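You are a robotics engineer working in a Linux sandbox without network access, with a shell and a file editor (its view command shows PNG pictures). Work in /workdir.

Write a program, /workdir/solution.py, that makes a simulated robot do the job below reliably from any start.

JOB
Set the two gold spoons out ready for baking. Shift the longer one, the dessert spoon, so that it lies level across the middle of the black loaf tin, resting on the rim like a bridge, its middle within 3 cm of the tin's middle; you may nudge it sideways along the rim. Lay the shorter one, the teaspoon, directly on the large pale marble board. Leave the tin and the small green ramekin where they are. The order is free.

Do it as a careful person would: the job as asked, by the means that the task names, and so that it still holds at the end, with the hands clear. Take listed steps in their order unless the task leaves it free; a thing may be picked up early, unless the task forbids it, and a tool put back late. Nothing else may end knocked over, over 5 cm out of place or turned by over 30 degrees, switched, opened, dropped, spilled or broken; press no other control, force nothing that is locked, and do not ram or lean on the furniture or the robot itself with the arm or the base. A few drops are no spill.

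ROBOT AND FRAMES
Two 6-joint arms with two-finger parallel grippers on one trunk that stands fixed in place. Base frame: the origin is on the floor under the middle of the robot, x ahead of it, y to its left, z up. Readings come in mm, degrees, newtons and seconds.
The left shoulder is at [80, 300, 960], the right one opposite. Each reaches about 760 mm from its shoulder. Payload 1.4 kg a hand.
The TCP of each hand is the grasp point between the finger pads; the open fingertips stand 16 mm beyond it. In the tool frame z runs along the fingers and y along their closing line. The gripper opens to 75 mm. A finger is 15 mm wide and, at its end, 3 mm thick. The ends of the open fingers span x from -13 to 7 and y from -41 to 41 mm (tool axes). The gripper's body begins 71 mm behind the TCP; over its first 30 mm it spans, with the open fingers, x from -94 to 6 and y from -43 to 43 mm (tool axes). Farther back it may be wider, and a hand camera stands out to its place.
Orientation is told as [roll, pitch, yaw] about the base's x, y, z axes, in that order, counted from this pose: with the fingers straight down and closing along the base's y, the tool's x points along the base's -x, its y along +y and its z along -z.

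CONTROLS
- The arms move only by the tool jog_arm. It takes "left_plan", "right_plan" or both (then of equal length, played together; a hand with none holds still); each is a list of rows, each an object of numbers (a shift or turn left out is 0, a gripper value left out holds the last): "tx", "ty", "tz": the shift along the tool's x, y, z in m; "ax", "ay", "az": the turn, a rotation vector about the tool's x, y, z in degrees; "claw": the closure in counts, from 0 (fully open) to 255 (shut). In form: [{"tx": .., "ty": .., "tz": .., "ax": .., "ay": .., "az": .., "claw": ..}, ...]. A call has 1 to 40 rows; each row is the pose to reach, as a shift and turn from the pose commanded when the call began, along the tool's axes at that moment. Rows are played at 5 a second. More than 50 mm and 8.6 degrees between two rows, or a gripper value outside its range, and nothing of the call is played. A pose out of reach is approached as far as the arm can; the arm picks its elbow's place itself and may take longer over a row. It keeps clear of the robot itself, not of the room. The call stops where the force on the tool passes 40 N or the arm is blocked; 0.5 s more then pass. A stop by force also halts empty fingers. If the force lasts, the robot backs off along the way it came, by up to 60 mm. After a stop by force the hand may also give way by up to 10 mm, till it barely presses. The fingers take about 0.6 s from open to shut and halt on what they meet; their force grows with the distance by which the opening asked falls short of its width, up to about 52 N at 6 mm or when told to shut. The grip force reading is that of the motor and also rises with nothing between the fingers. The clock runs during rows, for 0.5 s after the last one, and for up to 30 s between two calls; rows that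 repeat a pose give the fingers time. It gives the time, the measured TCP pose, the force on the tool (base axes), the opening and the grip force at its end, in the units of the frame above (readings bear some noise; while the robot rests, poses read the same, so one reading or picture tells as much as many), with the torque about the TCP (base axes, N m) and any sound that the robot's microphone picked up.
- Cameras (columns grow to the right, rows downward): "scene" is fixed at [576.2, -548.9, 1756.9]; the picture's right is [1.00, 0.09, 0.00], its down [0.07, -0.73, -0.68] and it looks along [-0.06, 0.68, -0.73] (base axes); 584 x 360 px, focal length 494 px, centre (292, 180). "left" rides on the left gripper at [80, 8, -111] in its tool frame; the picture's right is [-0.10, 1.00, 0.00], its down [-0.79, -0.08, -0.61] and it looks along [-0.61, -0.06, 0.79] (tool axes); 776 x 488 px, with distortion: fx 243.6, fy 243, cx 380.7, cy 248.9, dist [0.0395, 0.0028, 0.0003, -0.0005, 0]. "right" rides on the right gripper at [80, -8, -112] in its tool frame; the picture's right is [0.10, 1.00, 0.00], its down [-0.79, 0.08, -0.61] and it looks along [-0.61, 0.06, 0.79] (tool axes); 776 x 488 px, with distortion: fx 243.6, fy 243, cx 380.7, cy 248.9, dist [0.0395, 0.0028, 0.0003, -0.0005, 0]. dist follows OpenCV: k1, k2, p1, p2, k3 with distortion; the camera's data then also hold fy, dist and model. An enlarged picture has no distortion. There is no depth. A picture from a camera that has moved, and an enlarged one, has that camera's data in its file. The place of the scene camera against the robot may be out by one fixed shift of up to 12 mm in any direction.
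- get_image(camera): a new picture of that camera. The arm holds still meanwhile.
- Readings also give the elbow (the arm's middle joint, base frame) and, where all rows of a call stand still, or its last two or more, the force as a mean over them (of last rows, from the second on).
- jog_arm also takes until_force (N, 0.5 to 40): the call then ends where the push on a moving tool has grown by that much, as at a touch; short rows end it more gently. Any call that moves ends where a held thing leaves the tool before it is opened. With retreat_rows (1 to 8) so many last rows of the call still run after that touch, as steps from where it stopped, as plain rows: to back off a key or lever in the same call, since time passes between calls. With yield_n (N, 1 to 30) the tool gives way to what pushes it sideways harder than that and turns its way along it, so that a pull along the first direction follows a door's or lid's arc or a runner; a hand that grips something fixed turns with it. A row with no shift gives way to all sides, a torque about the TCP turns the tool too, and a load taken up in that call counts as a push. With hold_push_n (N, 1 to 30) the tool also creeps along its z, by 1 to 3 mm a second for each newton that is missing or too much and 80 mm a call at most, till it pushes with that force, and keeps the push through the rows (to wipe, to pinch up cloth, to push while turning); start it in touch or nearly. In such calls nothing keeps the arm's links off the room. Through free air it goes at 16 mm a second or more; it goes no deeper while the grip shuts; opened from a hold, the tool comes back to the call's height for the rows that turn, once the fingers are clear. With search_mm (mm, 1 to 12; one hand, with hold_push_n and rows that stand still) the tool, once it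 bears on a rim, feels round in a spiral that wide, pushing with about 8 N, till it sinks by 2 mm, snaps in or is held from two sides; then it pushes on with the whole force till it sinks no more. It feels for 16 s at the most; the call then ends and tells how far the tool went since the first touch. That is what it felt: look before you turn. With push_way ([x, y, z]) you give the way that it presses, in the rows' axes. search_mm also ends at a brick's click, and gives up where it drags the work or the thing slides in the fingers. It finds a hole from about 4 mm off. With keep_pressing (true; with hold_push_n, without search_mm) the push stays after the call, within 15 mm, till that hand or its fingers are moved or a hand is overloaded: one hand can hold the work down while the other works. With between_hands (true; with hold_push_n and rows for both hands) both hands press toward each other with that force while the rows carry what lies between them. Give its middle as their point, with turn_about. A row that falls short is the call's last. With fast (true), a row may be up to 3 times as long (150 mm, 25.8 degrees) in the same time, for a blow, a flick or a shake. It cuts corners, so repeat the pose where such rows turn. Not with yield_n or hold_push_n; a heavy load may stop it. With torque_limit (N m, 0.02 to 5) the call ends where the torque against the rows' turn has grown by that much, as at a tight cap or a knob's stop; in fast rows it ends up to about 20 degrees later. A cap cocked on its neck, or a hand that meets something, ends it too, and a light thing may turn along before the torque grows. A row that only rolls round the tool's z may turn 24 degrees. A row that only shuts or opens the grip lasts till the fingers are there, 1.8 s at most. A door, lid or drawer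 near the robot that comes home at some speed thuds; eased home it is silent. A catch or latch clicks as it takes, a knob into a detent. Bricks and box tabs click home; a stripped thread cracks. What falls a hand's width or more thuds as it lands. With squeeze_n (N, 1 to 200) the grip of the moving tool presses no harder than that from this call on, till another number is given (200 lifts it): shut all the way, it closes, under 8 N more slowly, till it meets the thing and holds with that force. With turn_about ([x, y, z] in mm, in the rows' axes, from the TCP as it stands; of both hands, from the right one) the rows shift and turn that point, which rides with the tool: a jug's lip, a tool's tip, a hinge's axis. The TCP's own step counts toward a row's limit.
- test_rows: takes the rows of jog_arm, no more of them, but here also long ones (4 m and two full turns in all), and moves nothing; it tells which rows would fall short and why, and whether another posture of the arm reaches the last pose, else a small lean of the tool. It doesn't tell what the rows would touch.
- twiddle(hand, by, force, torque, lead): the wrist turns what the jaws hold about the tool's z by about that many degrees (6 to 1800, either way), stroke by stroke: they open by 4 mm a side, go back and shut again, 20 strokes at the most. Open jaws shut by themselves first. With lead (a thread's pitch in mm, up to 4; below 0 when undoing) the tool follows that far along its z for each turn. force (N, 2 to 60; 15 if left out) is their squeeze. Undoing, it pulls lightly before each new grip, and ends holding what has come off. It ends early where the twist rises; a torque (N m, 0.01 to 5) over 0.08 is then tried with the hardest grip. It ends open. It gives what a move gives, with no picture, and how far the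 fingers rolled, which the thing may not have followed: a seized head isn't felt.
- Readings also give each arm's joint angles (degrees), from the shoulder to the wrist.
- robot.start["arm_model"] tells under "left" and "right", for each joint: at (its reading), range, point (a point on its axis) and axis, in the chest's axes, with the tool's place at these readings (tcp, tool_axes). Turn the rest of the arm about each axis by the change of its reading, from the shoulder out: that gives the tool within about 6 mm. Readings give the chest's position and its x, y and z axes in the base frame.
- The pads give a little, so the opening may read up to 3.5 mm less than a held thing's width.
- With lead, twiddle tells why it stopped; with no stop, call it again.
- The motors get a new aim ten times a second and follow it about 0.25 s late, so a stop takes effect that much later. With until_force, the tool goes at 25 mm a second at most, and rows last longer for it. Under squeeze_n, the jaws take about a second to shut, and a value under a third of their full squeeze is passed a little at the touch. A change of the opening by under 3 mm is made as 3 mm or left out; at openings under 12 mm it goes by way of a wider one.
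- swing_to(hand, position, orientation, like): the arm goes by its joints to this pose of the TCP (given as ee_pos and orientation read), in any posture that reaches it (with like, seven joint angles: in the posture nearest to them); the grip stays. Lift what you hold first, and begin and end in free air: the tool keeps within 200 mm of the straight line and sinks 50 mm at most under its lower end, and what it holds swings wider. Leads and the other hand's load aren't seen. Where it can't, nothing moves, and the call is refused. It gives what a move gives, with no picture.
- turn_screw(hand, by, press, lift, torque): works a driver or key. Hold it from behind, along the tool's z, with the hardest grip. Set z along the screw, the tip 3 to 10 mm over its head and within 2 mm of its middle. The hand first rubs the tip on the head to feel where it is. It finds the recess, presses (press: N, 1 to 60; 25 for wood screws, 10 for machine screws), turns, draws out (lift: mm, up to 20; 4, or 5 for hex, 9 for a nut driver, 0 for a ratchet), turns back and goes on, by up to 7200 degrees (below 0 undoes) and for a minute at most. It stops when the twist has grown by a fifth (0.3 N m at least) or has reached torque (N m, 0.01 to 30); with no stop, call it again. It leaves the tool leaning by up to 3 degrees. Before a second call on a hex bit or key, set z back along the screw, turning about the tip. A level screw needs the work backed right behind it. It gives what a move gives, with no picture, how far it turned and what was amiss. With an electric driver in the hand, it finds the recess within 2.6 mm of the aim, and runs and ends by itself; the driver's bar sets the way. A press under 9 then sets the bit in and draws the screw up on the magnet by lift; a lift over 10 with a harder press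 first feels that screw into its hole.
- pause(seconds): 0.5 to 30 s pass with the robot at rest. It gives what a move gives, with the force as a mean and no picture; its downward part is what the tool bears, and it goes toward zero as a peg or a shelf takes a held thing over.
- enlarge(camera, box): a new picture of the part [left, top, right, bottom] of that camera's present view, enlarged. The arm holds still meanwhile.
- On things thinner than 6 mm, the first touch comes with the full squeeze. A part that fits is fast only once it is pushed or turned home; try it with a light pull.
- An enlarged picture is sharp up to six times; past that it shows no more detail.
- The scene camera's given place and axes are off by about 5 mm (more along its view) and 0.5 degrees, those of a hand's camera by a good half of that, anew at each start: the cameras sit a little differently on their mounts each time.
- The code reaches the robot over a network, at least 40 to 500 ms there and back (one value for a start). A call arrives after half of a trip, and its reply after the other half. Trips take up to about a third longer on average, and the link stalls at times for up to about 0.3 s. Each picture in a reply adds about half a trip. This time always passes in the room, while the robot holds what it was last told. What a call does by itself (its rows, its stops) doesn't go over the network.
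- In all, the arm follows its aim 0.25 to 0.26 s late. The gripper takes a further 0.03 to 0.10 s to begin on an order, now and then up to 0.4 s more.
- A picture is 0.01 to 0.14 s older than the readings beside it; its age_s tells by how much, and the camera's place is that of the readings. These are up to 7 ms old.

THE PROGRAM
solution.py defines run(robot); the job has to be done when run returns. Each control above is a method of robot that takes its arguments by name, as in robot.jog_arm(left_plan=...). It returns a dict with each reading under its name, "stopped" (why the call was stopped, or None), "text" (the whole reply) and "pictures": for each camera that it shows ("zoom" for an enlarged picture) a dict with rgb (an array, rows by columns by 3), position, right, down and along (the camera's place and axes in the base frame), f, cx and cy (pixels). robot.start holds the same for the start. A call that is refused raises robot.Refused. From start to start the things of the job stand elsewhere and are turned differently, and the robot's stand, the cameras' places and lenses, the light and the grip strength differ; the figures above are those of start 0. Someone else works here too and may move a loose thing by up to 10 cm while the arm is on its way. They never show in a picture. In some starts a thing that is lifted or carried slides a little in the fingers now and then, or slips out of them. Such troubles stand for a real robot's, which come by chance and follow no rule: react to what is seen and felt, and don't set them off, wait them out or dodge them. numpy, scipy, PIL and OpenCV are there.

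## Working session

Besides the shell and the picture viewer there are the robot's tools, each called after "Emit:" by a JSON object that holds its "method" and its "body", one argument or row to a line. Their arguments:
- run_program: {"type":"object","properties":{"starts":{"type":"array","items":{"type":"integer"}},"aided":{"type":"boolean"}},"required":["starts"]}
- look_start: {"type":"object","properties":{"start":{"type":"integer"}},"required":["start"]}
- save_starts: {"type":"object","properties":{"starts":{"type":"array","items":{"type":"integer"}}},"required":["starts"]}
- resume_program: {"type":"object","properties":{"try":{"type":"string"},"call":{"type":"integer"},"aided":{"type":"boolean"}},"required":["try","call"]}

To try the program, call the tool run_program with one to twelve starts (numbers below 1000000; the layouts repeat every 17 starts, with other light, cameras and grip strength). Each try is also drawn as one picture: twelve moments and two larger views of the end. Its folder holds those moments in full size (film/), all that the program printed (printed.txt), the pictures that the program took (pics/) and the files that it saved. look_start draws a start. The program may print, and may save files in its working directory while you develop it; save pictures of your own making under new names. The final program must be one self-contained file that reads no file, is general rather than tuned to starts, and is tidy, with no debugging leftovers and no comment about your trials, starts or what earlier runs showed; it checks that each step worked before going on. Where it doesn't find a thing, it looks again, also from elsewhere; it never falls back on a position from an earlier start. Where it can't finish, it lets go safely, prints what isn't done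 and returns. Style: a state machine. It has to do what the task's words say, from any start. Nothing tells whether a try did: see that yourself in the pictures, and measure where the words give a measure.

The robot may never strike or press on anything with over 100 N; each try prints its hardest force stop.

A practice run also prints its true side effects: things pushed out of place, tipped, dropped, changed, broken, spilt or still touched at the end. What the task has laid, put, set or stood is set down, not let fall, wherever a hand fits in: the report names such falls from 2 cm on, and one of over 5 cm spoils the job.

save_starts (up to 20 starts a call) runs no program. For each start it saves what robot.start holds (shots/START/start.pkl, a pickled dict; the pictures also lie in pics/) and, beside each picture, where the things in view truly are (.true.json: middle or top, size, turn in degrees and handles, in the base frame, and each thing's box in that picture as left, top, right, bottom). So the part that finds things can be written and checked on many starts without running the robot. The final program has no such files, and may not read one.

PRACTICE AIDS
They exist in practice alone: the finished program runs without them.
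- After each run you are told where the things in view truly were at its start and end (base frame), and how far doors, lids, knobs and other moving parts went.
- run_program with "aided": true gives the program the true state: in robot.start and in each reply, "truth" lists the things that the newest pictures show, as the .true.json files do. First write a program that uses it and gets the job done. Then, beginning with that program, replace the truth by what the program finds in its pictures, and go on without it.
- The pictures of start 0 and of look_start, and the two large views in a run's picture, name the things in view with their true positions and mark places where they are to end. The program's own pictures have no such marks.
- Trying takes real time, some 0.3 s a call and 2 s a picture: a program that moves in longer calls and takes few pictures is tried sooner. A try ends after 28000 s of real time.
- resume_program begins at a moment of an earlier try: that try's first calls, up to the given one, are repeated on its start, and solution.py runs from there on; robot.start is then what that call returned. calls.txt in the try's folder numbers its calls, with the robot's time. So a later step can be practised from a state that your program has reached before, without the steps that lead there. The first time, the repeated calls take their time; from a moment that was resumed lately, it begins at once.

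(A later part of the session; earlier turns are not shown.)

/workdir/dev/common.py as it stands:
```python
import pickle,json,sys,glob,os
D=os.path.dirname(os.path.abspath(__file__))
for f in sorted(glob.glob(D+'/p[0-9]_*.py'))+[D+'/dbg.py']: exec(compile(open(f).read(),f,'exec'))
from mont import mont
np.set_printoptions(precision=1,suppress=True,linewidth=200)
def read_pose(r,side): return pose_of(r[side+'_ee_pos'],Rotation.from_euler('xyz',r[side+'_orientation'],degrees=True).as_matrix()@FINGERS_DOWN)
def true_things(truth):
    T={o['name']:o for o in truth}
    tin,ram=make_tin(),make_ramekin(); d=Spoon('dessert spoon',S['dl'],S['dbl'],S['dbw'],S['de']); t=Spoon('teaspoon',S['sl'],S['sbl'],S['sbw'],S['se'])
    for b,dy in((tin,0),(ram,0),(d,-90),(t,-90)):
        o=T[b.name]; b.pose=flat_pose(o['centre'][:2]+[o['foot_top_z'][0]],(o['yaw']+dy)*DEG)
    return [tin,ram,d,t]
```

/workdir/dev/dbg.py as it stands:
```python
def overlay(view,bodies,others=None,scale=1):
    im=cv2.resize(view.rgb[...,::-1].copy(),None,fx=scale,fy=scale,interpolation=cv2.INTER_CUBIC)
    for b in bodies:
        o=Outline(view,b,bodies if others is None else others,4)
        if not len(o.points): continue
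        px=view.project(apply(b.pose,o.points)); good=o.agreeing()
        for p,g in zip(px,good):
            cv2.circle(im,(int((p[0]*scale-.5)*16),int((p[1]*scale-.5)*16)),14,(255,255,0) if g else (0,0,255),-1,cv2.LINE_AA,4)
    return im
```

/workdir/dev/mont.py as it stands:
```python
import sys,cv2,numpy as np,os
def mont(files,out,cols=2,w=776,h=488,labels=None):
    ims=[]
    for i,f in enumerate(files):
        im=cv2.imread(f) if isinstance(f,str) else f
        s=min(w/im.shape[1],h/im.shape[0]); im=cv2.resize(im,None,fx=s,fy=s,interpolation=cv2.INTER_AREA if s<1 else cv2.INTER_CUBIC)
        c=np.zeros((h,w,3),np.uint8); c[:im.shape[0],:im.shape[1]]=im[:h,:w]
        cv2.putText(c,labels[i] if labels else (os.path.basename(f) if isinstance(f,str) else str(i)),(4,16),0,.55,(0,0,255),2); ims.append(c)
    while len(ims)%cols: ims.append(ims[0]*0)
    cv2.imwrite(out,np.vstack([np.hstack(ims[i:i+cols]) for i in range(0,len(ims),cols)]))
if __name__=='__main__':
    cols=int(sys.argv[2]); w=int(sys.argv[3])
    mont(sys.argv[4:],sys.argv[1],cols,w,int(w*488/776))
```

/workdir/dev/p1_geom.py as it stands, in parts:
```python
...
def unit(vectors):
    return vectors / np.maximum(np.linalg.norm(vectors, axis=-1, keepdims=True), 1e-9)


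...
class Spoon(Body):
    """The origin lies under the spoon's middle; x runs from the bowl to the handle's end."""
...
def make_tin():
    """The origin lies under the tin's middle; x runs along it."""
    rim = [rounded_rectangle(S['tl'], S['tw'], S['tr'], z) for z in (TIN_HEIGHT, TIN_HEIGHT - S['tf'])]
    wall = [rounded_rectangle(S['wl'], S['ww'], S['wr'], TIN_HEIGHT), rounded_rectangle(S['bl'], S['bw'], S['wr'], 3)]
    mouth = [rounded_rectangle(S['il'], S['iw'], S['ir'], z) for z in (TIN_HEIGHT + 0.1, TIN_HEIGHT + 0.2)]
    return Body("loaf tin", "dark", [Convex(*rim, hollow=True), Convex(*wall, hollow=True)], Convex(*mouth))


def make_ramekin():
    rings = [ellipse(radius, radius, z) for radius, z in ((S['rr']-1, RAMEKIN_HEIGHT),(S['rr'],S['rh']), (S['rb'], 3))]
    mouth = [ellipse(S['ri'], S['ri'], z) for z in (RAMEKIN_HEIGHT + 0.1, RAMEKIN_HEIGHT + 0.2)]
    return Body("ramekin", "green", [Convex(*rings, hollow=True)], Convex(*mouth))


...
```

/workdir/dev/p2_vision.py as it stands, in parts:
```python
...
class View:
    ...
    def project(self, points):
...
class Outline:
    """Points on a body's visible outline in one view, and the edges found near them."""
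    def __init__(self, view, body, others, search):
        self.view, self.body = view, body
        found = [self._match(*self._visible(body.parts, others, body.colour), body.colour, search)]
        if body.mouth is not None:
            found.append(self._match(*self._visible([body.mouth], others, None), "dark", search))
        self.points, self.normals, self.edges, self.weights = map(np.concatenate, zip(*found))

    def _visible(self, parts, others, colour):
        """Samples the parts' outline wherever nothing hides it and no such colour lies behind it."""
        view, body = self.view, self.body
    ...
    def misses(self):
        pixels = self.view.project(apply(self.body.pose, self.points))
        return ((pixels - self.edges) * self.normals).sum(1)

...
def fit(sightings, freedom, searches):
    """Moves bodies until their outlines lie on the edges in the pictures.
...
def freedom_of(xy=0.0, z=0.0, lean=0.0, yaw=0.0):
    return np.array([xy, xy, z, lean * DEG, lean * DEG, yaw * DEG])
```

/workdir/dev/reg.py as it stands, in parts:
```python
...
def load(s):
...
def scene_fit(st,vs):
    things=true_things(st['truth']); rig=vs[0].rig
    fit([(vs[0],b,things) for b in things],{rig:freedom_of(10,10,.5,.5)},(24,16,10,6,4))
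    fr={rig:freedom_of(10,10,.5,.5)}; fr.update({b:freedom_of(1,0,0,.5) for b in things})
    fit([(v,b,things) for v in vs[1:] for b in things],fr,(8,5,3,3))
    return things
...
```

View /tmp/a.png

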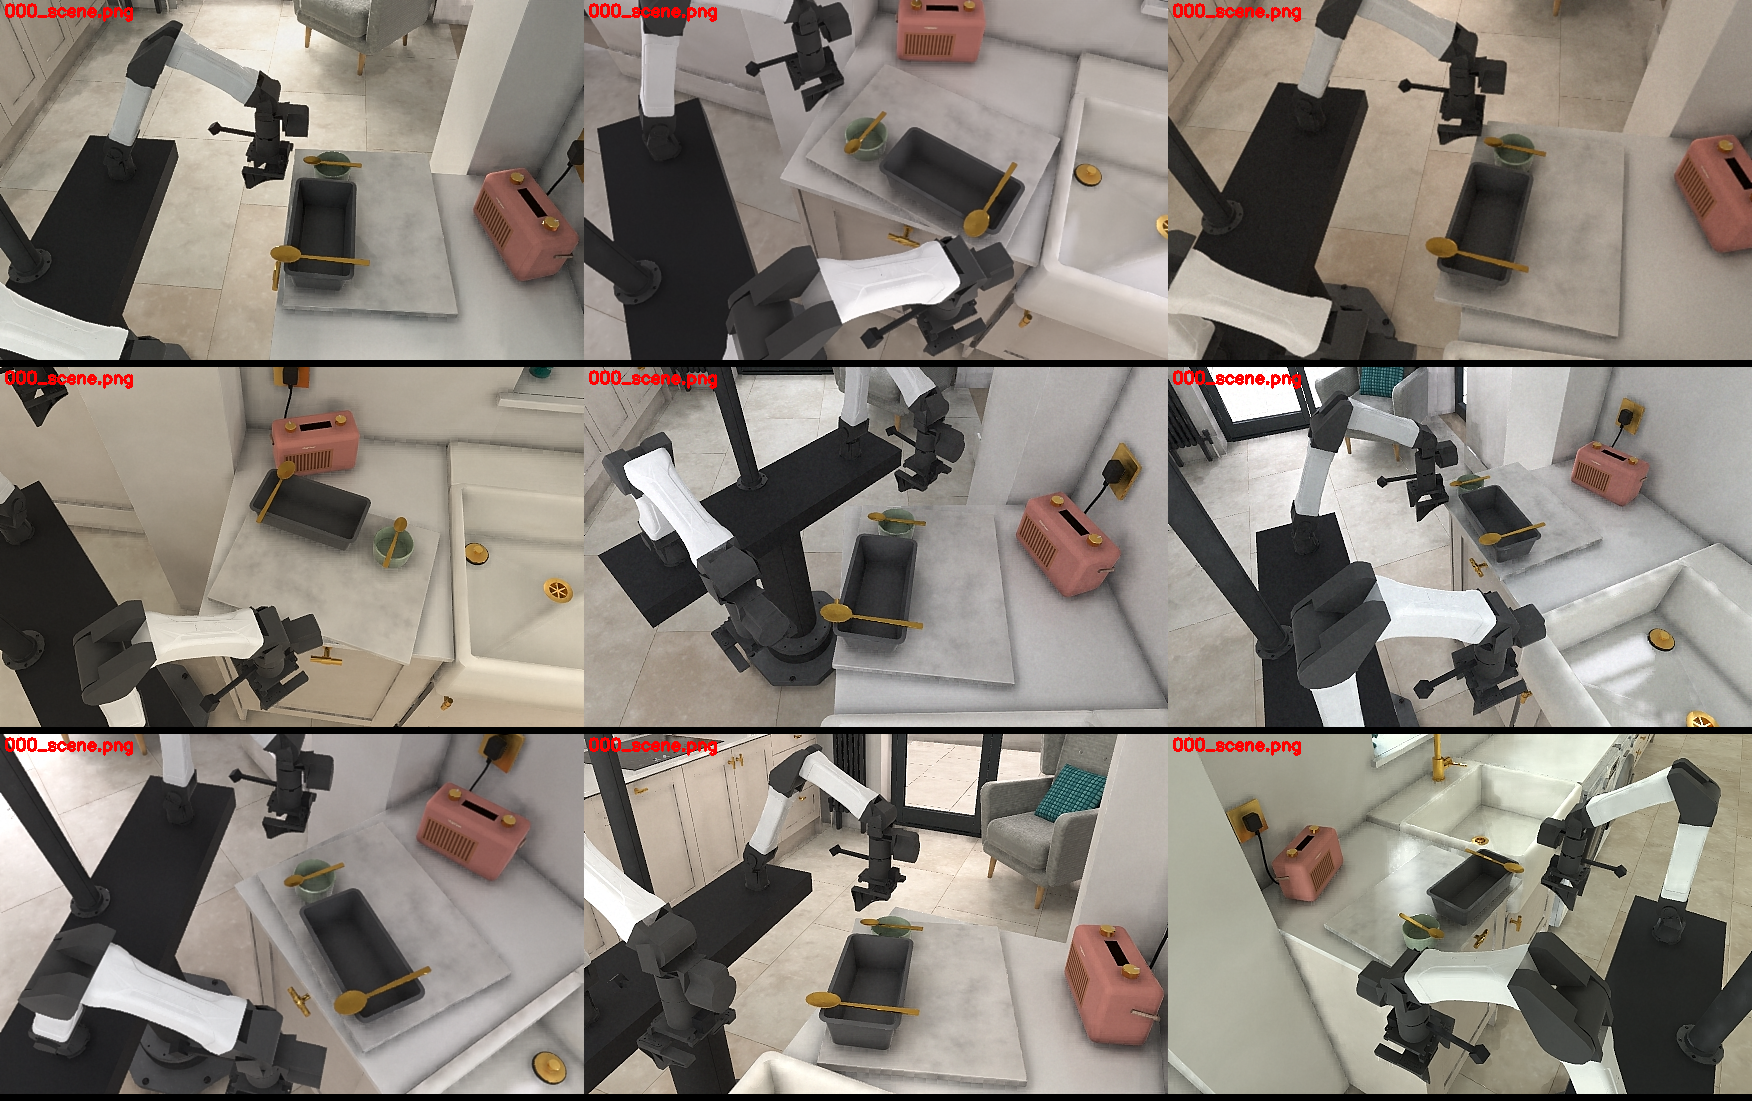

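View /tmp/b.png

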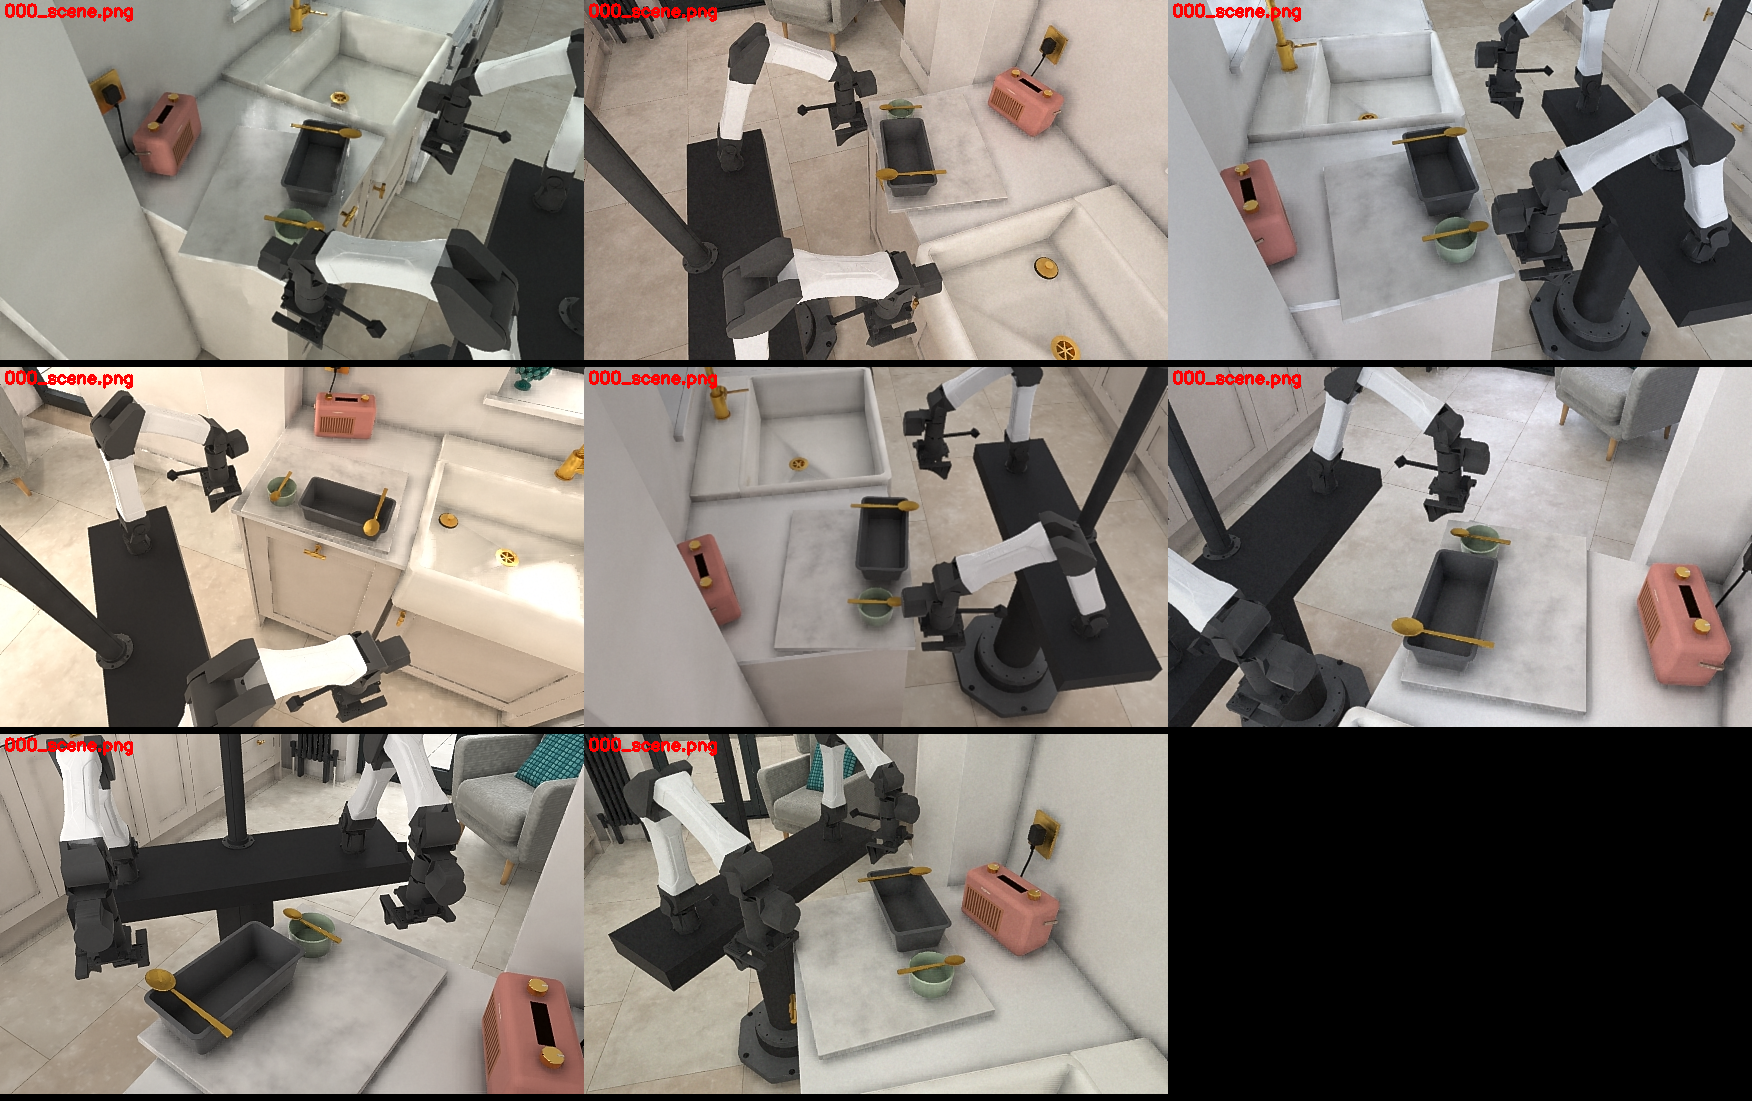

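```bash
cd /workdir/dev; cat > t.py <<'E'
from reg import *
ims=[]
for s in (2,8,15,16):
    st,vs,hv=load(s); things=scene_fit(st,vs)
    ims.append(overlay(vs[2],things,things,1.5))
    v=hv[2]
    fit([(v,b,things+[v.rig]) for b in things],{v.rig:freedom_of(10,10,4,4)},(40,30,22,16,10,6,4,3))
    c=v.project(things[1].position+[0,0,35]).astype(int)*4
    im=overlay(v,things,things+[v.rig],4); ims.append(im[max(0,c[1]-270):max(0,c[1]-270)+540,max(0,c[0]-438):max(0,c[0]-438)+876])
mont(ims,'/tmp/a.png',2,876,540)
E
python3 t.py
```

```text
(no output)
```

View /tmp/a.png

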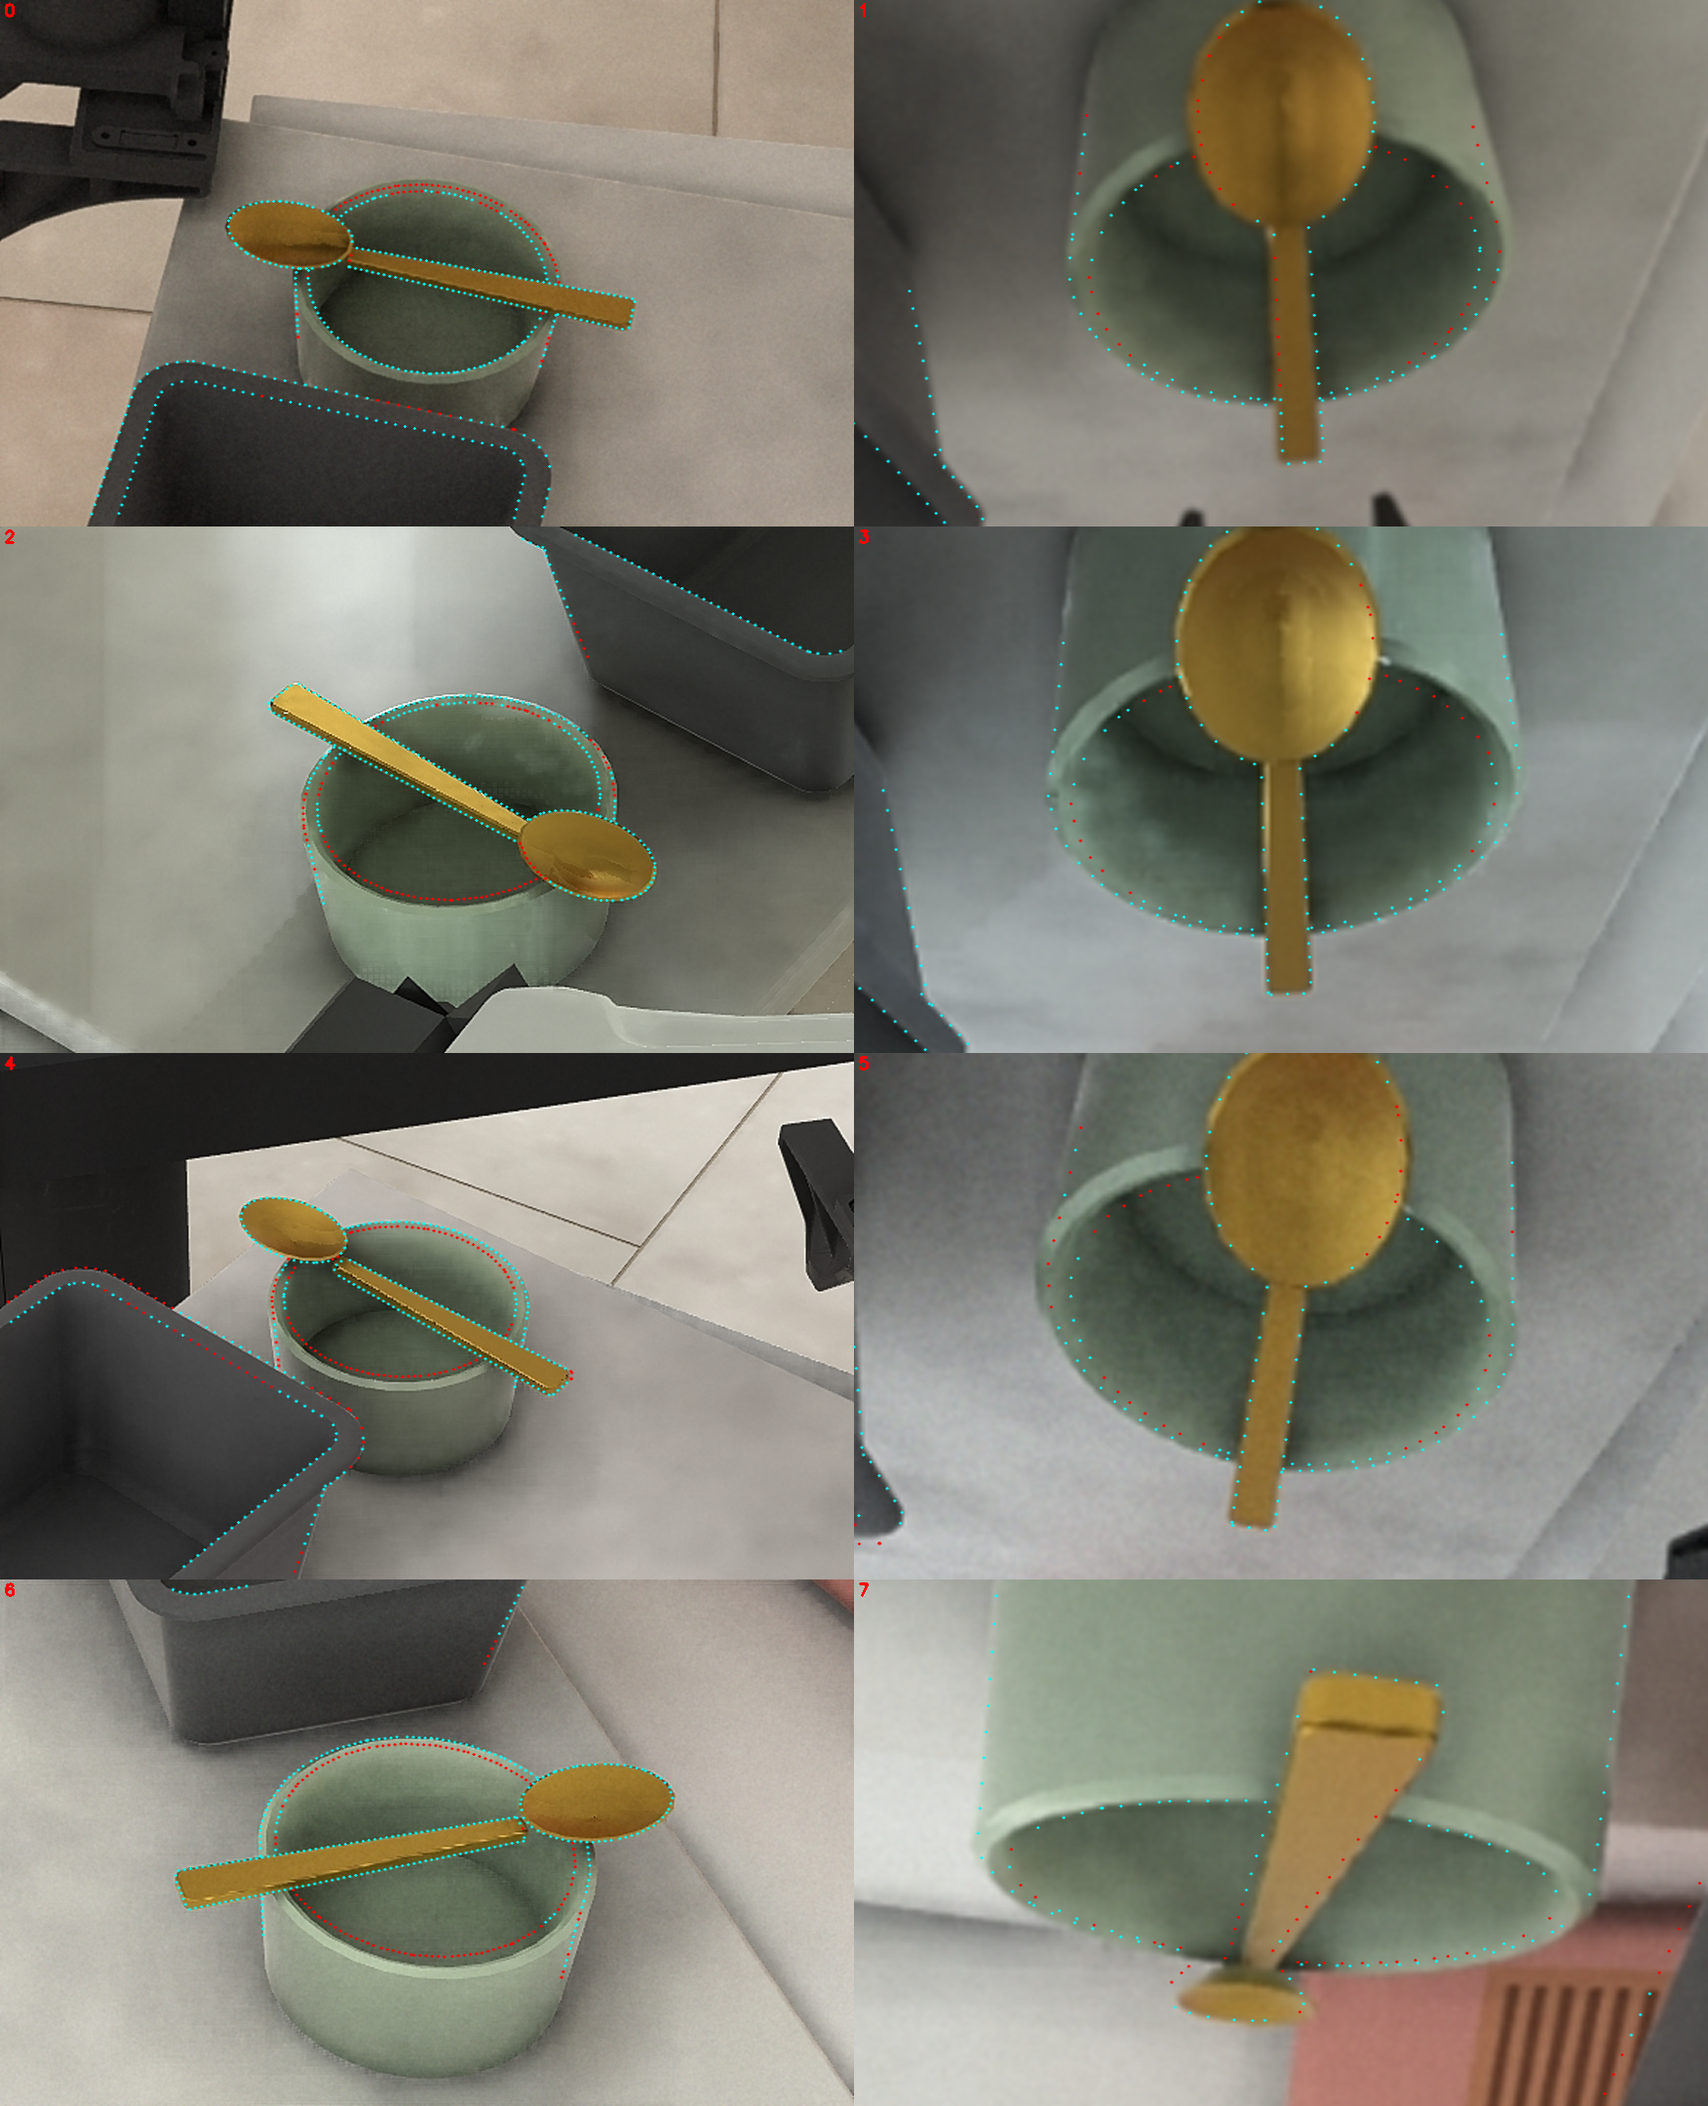

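```bash
cd /workdir/dev; python3 - <<'E'
s=open('p2_vision.py').read()
s=s.replace("""        if body.mouth is not None:
            keep &= points[:, 2] > 10  # The foot is lost in its shadow.
""","""        if body.mouth is not None:
            keep &= points[:, 2] > 10  # The foot is lost in its shadow.
        if colour is None:  # Only the near side of a mouth, seen from above, makes a clear edge.
            sight = unit(world - view.eye)
            keep &= (outward[:, 2] < 0.1) & (sight[:, 2] < -0.12)
""")
open('p2_vision.py','w').write(s)
E
cat > tune.py <<'E'
from reg import *
import multiprocessing as mp
S.update(ri=40.2,rr=43.5,rb=40.5)
DATA=[]
def reshape(things):
    new=[make_tin(),make_ramekin(),Spoon('d',S['dl'],S['dbl'],S['dbw'],S['de']),Spoon('t',S['sl'],S['sbl'],S['sbw'],S['se'])]
    for a,b in zip(things,new): a.parts,a.mouth=b.parts,b.mouth
def joint(vs,hv,things,searches):
    sg=[(v,b,things) for v in vs[1:] for b in things]+[(v,b,things+[v.rig]) for v in hv for b in things]
    fr={vs[0].rig:freedom_of(10,10,.5,.5)}; fr.update({b:freedom_of(1,.1,0,.5) for b in things}); fr.update({v.rig:freedom_of(10,10,4,4) for v in hv})
    fit(sg,fr,searches); return sg
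for s in (2,3,5,8,10,11,15,16):
    st,vs,hv=load(s); things=scene_fit(st,vs); hv=[v for i,v in enumerate(hv) if i%6 in(2,3)]
    for v in hv: fit([(v,b,things+[v.rig]) for b in things],{v.rig:freedom_of(10,10,4,4)},(40,30,22,16,10,6,4,3))
    joint(vs,hv,things,(6,4,3,3)); DATA.append((vs,hv,things))
def score(ch):
    S0=dict(S); S.update(ch); tot=np.zeros((4,2))
    for vs,hv,things in DATA:
        bodies=things+[vs[0].rig]+[v.rig for v in hv]; keep=[b.pose for b in bodies]
        reshape(things)
        for v,b,o in joint(vs,hv,things,(4,)):
            O=Outline(v,b,o,4); tot[things.index(b)]+=[(np.exp(-.5*(O.misses()/.9)**2)*O.weights).sum(),O.weights.sum()]
        for b,p in zip(bodies,keep): b.pose=p
    S.update(S0); return tot[:,0]/tot[:,1]
steps=dict(ri=.4,rr=.5,rb=.8,rh=.7,tw=.6,tl=.8,tf=1,iw=.8,il=.8,tr=1.5,ir=1.5,ww=1.5,bw=2,wl=2,bl=3,ht=.3,neck=.4,bh=.5,b2=.06,b1=.03,dbl=.6,dbw=.5,de=.4,sbl=.5,sbw=.4,se=.4,dl=.6,sl=.5)
for rnd in range(2):
  for k,d in steps.items():
    with mp.Pool(2) as P:
        r=[x.sum() for x in P.map(score,[{k:S[k]+i*d} for i in(-1.5,-.5,.5,1.5)])]
    c=np.polyfit([-1.5,-.5,.5,1.5],r,2); x=np.clip(-c[1]/2/c[0],-1.5,1.5) if c[0]<0 else 1.5*np.sign(c[1])
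    S[k]=round(S[k]+x*d,2)
    if k=='rh': S[k]=min(S[k],41.8)
    print(k,S[k],np.round(r,3).tolist(),flush=True)
print(S,score({}).round(3).tolist())
E
OMP_NUM_THREADS=1 OPENBLAS_NUM_THREADS=1 timeout 570 python3 tune.py
```

```text
ri 40.8 [2.755, 2.806, 2.848, 2.862]
rr 44.02 [2.738, 2.826, 2.884, 2.879]
rb 39.66 [2.895, 2.896, 2.884, 2.869]
rh 40.64 [2.885, 2.898, 2.886, 2.818]
tw 129.72 [2.892, 2.898, 2.893, 2.876]
tl 248.8 [2.907, 2.903, 2.888, 2.868]
tf 3.36 [2.881, 2.9, 2.912, 2.897]
iw 114.13 [2.891, 2.908, 2.911, 2.898]
il 233.66 [2.907, 2.912, 2.908, 2.897]
tr 17.88 [2.9, 2.913, 2.908, 2.898]
ir 9.33 [2.909, 2.916, 2.909, 2.899]
ww 120.25 [2.915, 2.912, 2.92, 2.933]
bw 96.0 [2.932, 2.933, 2.935, 2.934]
wl 236.14 [2.936, 2.937, 2.93, 2.919]
bl 218.5 [2.924, 2.934, 2.94, 2.942]
ht 3.45 [2.883, 2.924, 2.956, 2.971]
neck 6.6 [2.906, 2.952, 2.987, 3.0]
bh 7.12 [2.963, 2.995, 2.997, 2.981]
b2 0.72 [3.0, 2.999, 3.002, 2.992]
b1 1.01 [2.964, 2.984, 3.013, 3.031]
dbl 57.38 [3.02, 3.026, 3.028, 3.027]
dbw 37.37 [3.006, 3.021, 3.03, 3.026]
de 11.13 [3.016, 3.028, 3.03, 3.024]
sbl 41.56 [3.023, 3.034, 3.035, 3.026]
sbw 27.6 [3.025, 3.031, 3.034, 3.042]
se 10.66 [3.044, 3.045, 3.037, 3.018]
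dl 184.05 [3.042, 3.048, 3.049, 3.044]
sl 133.96 [3.04, 3.049, 3.046, 3.039]
ri 40.79 [3.016, 3.044, 3.043, 3.014]
rr 44.08 [2.949, 3.03, 3.045, 2.972]
rb 39.64 [3.038, 3.048, 3.046, 3.038]
rh 40.47 [3.036, 3.045, 3.051, 3.016]
tw 129.66 [3.037, 3.045, 3.044, 3.034]
tl 248.84 [3.035, 3.045, 3.048, 3.036]
tf 3.33 [3.026, 3.04, 3.041, 3.024]
iw 114.17 [3.026, 3.043, 3.044, 3.028]
il 234.08 [3.029, 3.041, 3.047, 3.042]
tr 17.04 [3.042, 3.048, 3.04, 3.032]
ir 8.97 [3.041, 3.046, 3.046, 3.035]
ww 122.5 [3.03, 3.039, 3.057, 3.075]
bw 93.0 [3.078, 3.075, 3.074, 3.073]
wl 235.93 [3.073, 3.078, 3.075, 3.073]
bl 218.67 [3.069, 3.076, 3.078, 3.07]
ht 3.41 [3.059, 3.076, 3.074, 3.05]
neck 6.84 [3.038, 3.069, 3.083, 3.074]
bh 6.86 [3.069, 3.087, 3.065, 3.021]
b2 0.81 [3.087, 3.084, 3.087, 3.091]
b1 1.01 [3.056, 3.08, 3.084, 3.037]
dbl 57.46 [3.08, 3.087, 3.087, 3.082]
dbw 37.72 [3.073, 3.086, 3.09, 3.088]
de 11.04 [3.079, 3.085, 3.083, 3.074]
sbl 41.53 [3.079, 3.086, 3.086, 3.077]
sbw 28.2 [3.069, 3.08, 3.089, 3.094]
se 10.57 [3.088, 3.095, 3.095, 3.081]
dl 183.15 [3.1, 3.096, 3.096, 3.092]
sl 133.94 [3.091, 3.099, 3.096, 3.091]
{'tl': np.float64(248.84), 'tw': np.float64(129.66), 'tr': np.float64(17.04), 'tf': np.float64(3.33), 'il': np.float64(234.08), 'iw': np.float64(114.17), 'ir': np.float64(8.97), 'wl': np.float64(235.93), 'ww': np.float64(122.5), 'bl': np.float64(218.67), 'bw': np.float64(93.0), 'wr': 13, 'rr': np.float64(44.08), 'rh': np.float64(40.47), 'rb': np.float64(39.64), 'ri': np.float64(40.79), 'ht': np.float64(3.41), 'neck': np.float64(6.84), 'bh': np.float64(6.86), 'b1': np.float64(1.01), 'b2': np.float64(0.81), 'b3': 0.3, 'dl': np.float64(183.15), 'dbl': np.float64(57.46), 'dbw': np.float64(37.72), 'de': np.float64(11.04), 'sl': np.float64(133.94), 'sbl': np.float64(41.53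), 'sbw': np.float64(28.2), 'se': np.float64(10.57), 'ftx': 6.5, 'ftz': 16, 'ft': 2.6, 'fwz': -12, 'fwt': 7.9, 'frz': -54, 'frt': 26, 'fwx': -27, 'frx': -60, 'fr0': 0, 'fr1': 0.4, 'fr2': 1.2, 'ftx2': -5, 'fx1': 6.9, 'fx2': 6.1} [0.791, 0.785, 0.763, 0.759]
```

```bash
cd /workdir/dev; cat > t.py <<'E'
from common import *
for o in json.load(open('../shots/0/pics/000_scene.true.json'))['things']: print(o)
for s in range(17):
    st=pickle.load(open(f'../shots/{s}/start.pkl','rb')); T={o['name']:o for o in json.load(open(f'../shots/{s}/pics/000_scene.true.json'))['things']}
    r=[v for k,v in T.items() if 'radio' in k]
    print(s,'L',st['left_ee_pos'],st['left_orientation'],'R',st['right_ee_pos'],'cam',np.round(st['pictures']['scene']['position']),'tin',T['loaf tin']['centre'][:2],T['loaf tin']['yaw'],r and r[0]['centre'])
print(st['arm_model']['left'])
E
python3 t.py
```

```text
{'name': 'dessert spoon', 'centre': [579.0, -22.0, 999.0], 'size': [37.0, 184.0, 7.0], 'yaw': 89.0, 'tilt': 0, 'foot_top_z': [996.0, 1003.0], 'box': [270, 245, 370, 266]}
{'name': 'loaf tin', 'centre': [580.0, 63.0, 961.0], 'size': [250.0, 130.0, 70.0], 'yaw': 89.0, 'tilt': 0, 'foot_top_z': [926.0, 996.0], 'box': [284, 177, 357, 291]}
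{'name': 'teaspoon', 'centre': [595.0, 263.0, 972.0], 'size': [27.0, 134.0, 7.0], 'yaw': 89.0, 'tilt': 0, 'foot_top_z': [968.0, 975.0], 'box': [303, 156, 362, 168]}
{'name': 'marble pastry board', 'centre': [672.0, 141.0, 918.0], 'size': [330.0, 440.0, 16.0], 'yaw': 2.0, 'tilt': 0, 'foot_top_z': [910.0, 926.0], 'box': [282, 149, 458, 318]}
{'name': 'ramekin', 'centre': [595.0, 263.0, 947.0], 'size': [88.0, 84.0, 42.0], 'yaw': -1.0, 'tilt': 0, 'foot_top_z': [926.0, 968.0], 'box': [313, 151, 351, 181]}
0 L [398.0, 298.1, 884.9] [-0.1, -0.2, -0.6] R [306.6, -299.8, 883.9] cam [ 576. -549. 1757.] tin [580.0, 63.0] 89.0 []
1 L [393.9, 300.8, 888.4] [0.2, 0.9, -0.2] R [396.7, -301.1, 884.3] cam [ 241. -458. 1693.] tin [560.0, -106.0] 121.0 [700.0, 314.0, 1042.0]
2 L [397.8, 297.3, 886.0] [-0.4, -0.2, -0.7] R [307.4, -302.3, 884.5] cam [ 548. -508. 1772.] tin [530.0, -13.0] 82.0 []
3 L [236.1, 463.1, 1034.8] [0.6, 0.2, 0.3] R [293.1, -378.4, 884.7] cam [ 194. -656. 1879.] tin [621.0, -145.0] -60.0 []
4 L [307.3, 300.3, 884.8] [-0.4, -0.4, 0.0] R [397.2, -301.6, 884.2] cam [ 868. -422. 1622.] tin [551.0, -82.0] 125.0 [700.0, 314.0, 1042.0]
5 L [398.1, 298.6, 885.3] [-0.4, -0.3, -0.3] R [305.9, -298.5, 883.9] cam [ 171. -568. 1600.] tin [557.0, 59.0] 89.0 []
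6 L [306.7, 301.7, 885.1] [0.2, -0.3, 0.1] R [397.4, -301.5, 884.5] cam [ 531. -483. 1707.] tin [557.0, -68.0] 127.0 [700.0, 314.0, 1042.0]
7 L [397.8, 303.6, 885.7] [0.5, -0.3, 0.1] R [306.4, -299.9, 884.6] cam [ 874. -727. 1536.] tin [597.0, -107.0] 104.0 []
8 L [396.4, 303.0, 885.4] [0.3, 0.1, 0.1] R [306.1, -299.7, 884.1] cam [ 179.  580. 1594.] tin [539.0, -116.0] 82.0 []
9 L [397.0, 297.1, 885.9] [-0.5, -0.1, -0.6] R [306.5, -300.3, 884.6] cam [ 288.  625. 1685.] tin [598.0, -34.0] 105.0 []
10 L [396.4, 299.7, 884.2] [0.4, 0.1, -0.5] R [307.3, -299.6, 884.6] cam [ 265. -518. 1721.] tin [548.0, 73.0] 76.0 []
11 L [397.3, 297.1, 885.4] [-0.3, -0.1, -0.5] R [305.5, -301.6, 884.3] cam [ 697.  775. 1594.] tin [600.0, 45.0] 94.0 []
12 L [293.7, 379.0, 885.4] [0.6, -0.4, -0.5] R [394.3, -301.1, 884.7] cam [ 239. -454. 1735.] tin [634.0, 117.0] 135.0 []
13 L [397.1, 297.6, 885.0] [-0.4, -0.1, -0.5] R [305.2, -300.6, 884.1] cam [ 647.  857. 1972.] tin [542.0, 35.0] 80.0 []
14 L [395.8, 300.5, 887.0] [-0.4, 0.2, -0.1] R [305.8, -299.5, 884.6] cam [ 788. -595. 1720.] tin [581.0, -47.0] 97.0 []
15 L [398.5, 297.5, 884.9] [-0.3, -0.4, -0.6] R [396.0, -303.0, 884.5] cam [1140. -145. 1562.] tin [589.0, -107.0] 125.0 [770.0, 314.0, 1042.0]
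16 L [295.3, 246.9, 888.7] [0.5, 0.8, -0.2] R [307.9, -300.3, 884.5] cam [ 902. -694. 1503.] tin [558.0, -45.0] -43.0 []
{'at': [11.0, 7.38, 0.0, 118.11, 55.44, 90.36, 10.81], 'range': [[-148.0, 173.0], [-88.0, 118.0], [0.0, 0.0], [2.0, 175.0], [-88.0, 88.0], [2.0, 178.0], [-118.0, 118.0]], 'point': [[60.0, 300.0, -40.9], [79.6, 296.2, 0.0], [79.6, 296.2, 0.0], [112.9, 289.7, 261.8], [342.9, 245.0, 168.4], [380.5, 237.7, 93.8], [341.2, 245.6, 59.2]], 'axis': [[0.0, 0.0, -1.0], [0.1908, 0.9816, 0.0], [0.0, 0.0, 0.0], [0.1908, 0.9816, 0.0], [0.1908, 0.9816, 0.0], [0.9815, -0.1908, -0.0162], [0.0148, -0.0092, 0.9998]], 'slides': [False, False, False, False, False, False, False], 'tcp': [295.3, 246.9, -71.2], 'tool_axes': [[-0.9999, 0.0033, 0.0148], [0.0034, 1.0, 0.0092], [-0.0148, 0.0092, -0.9998]]}
```

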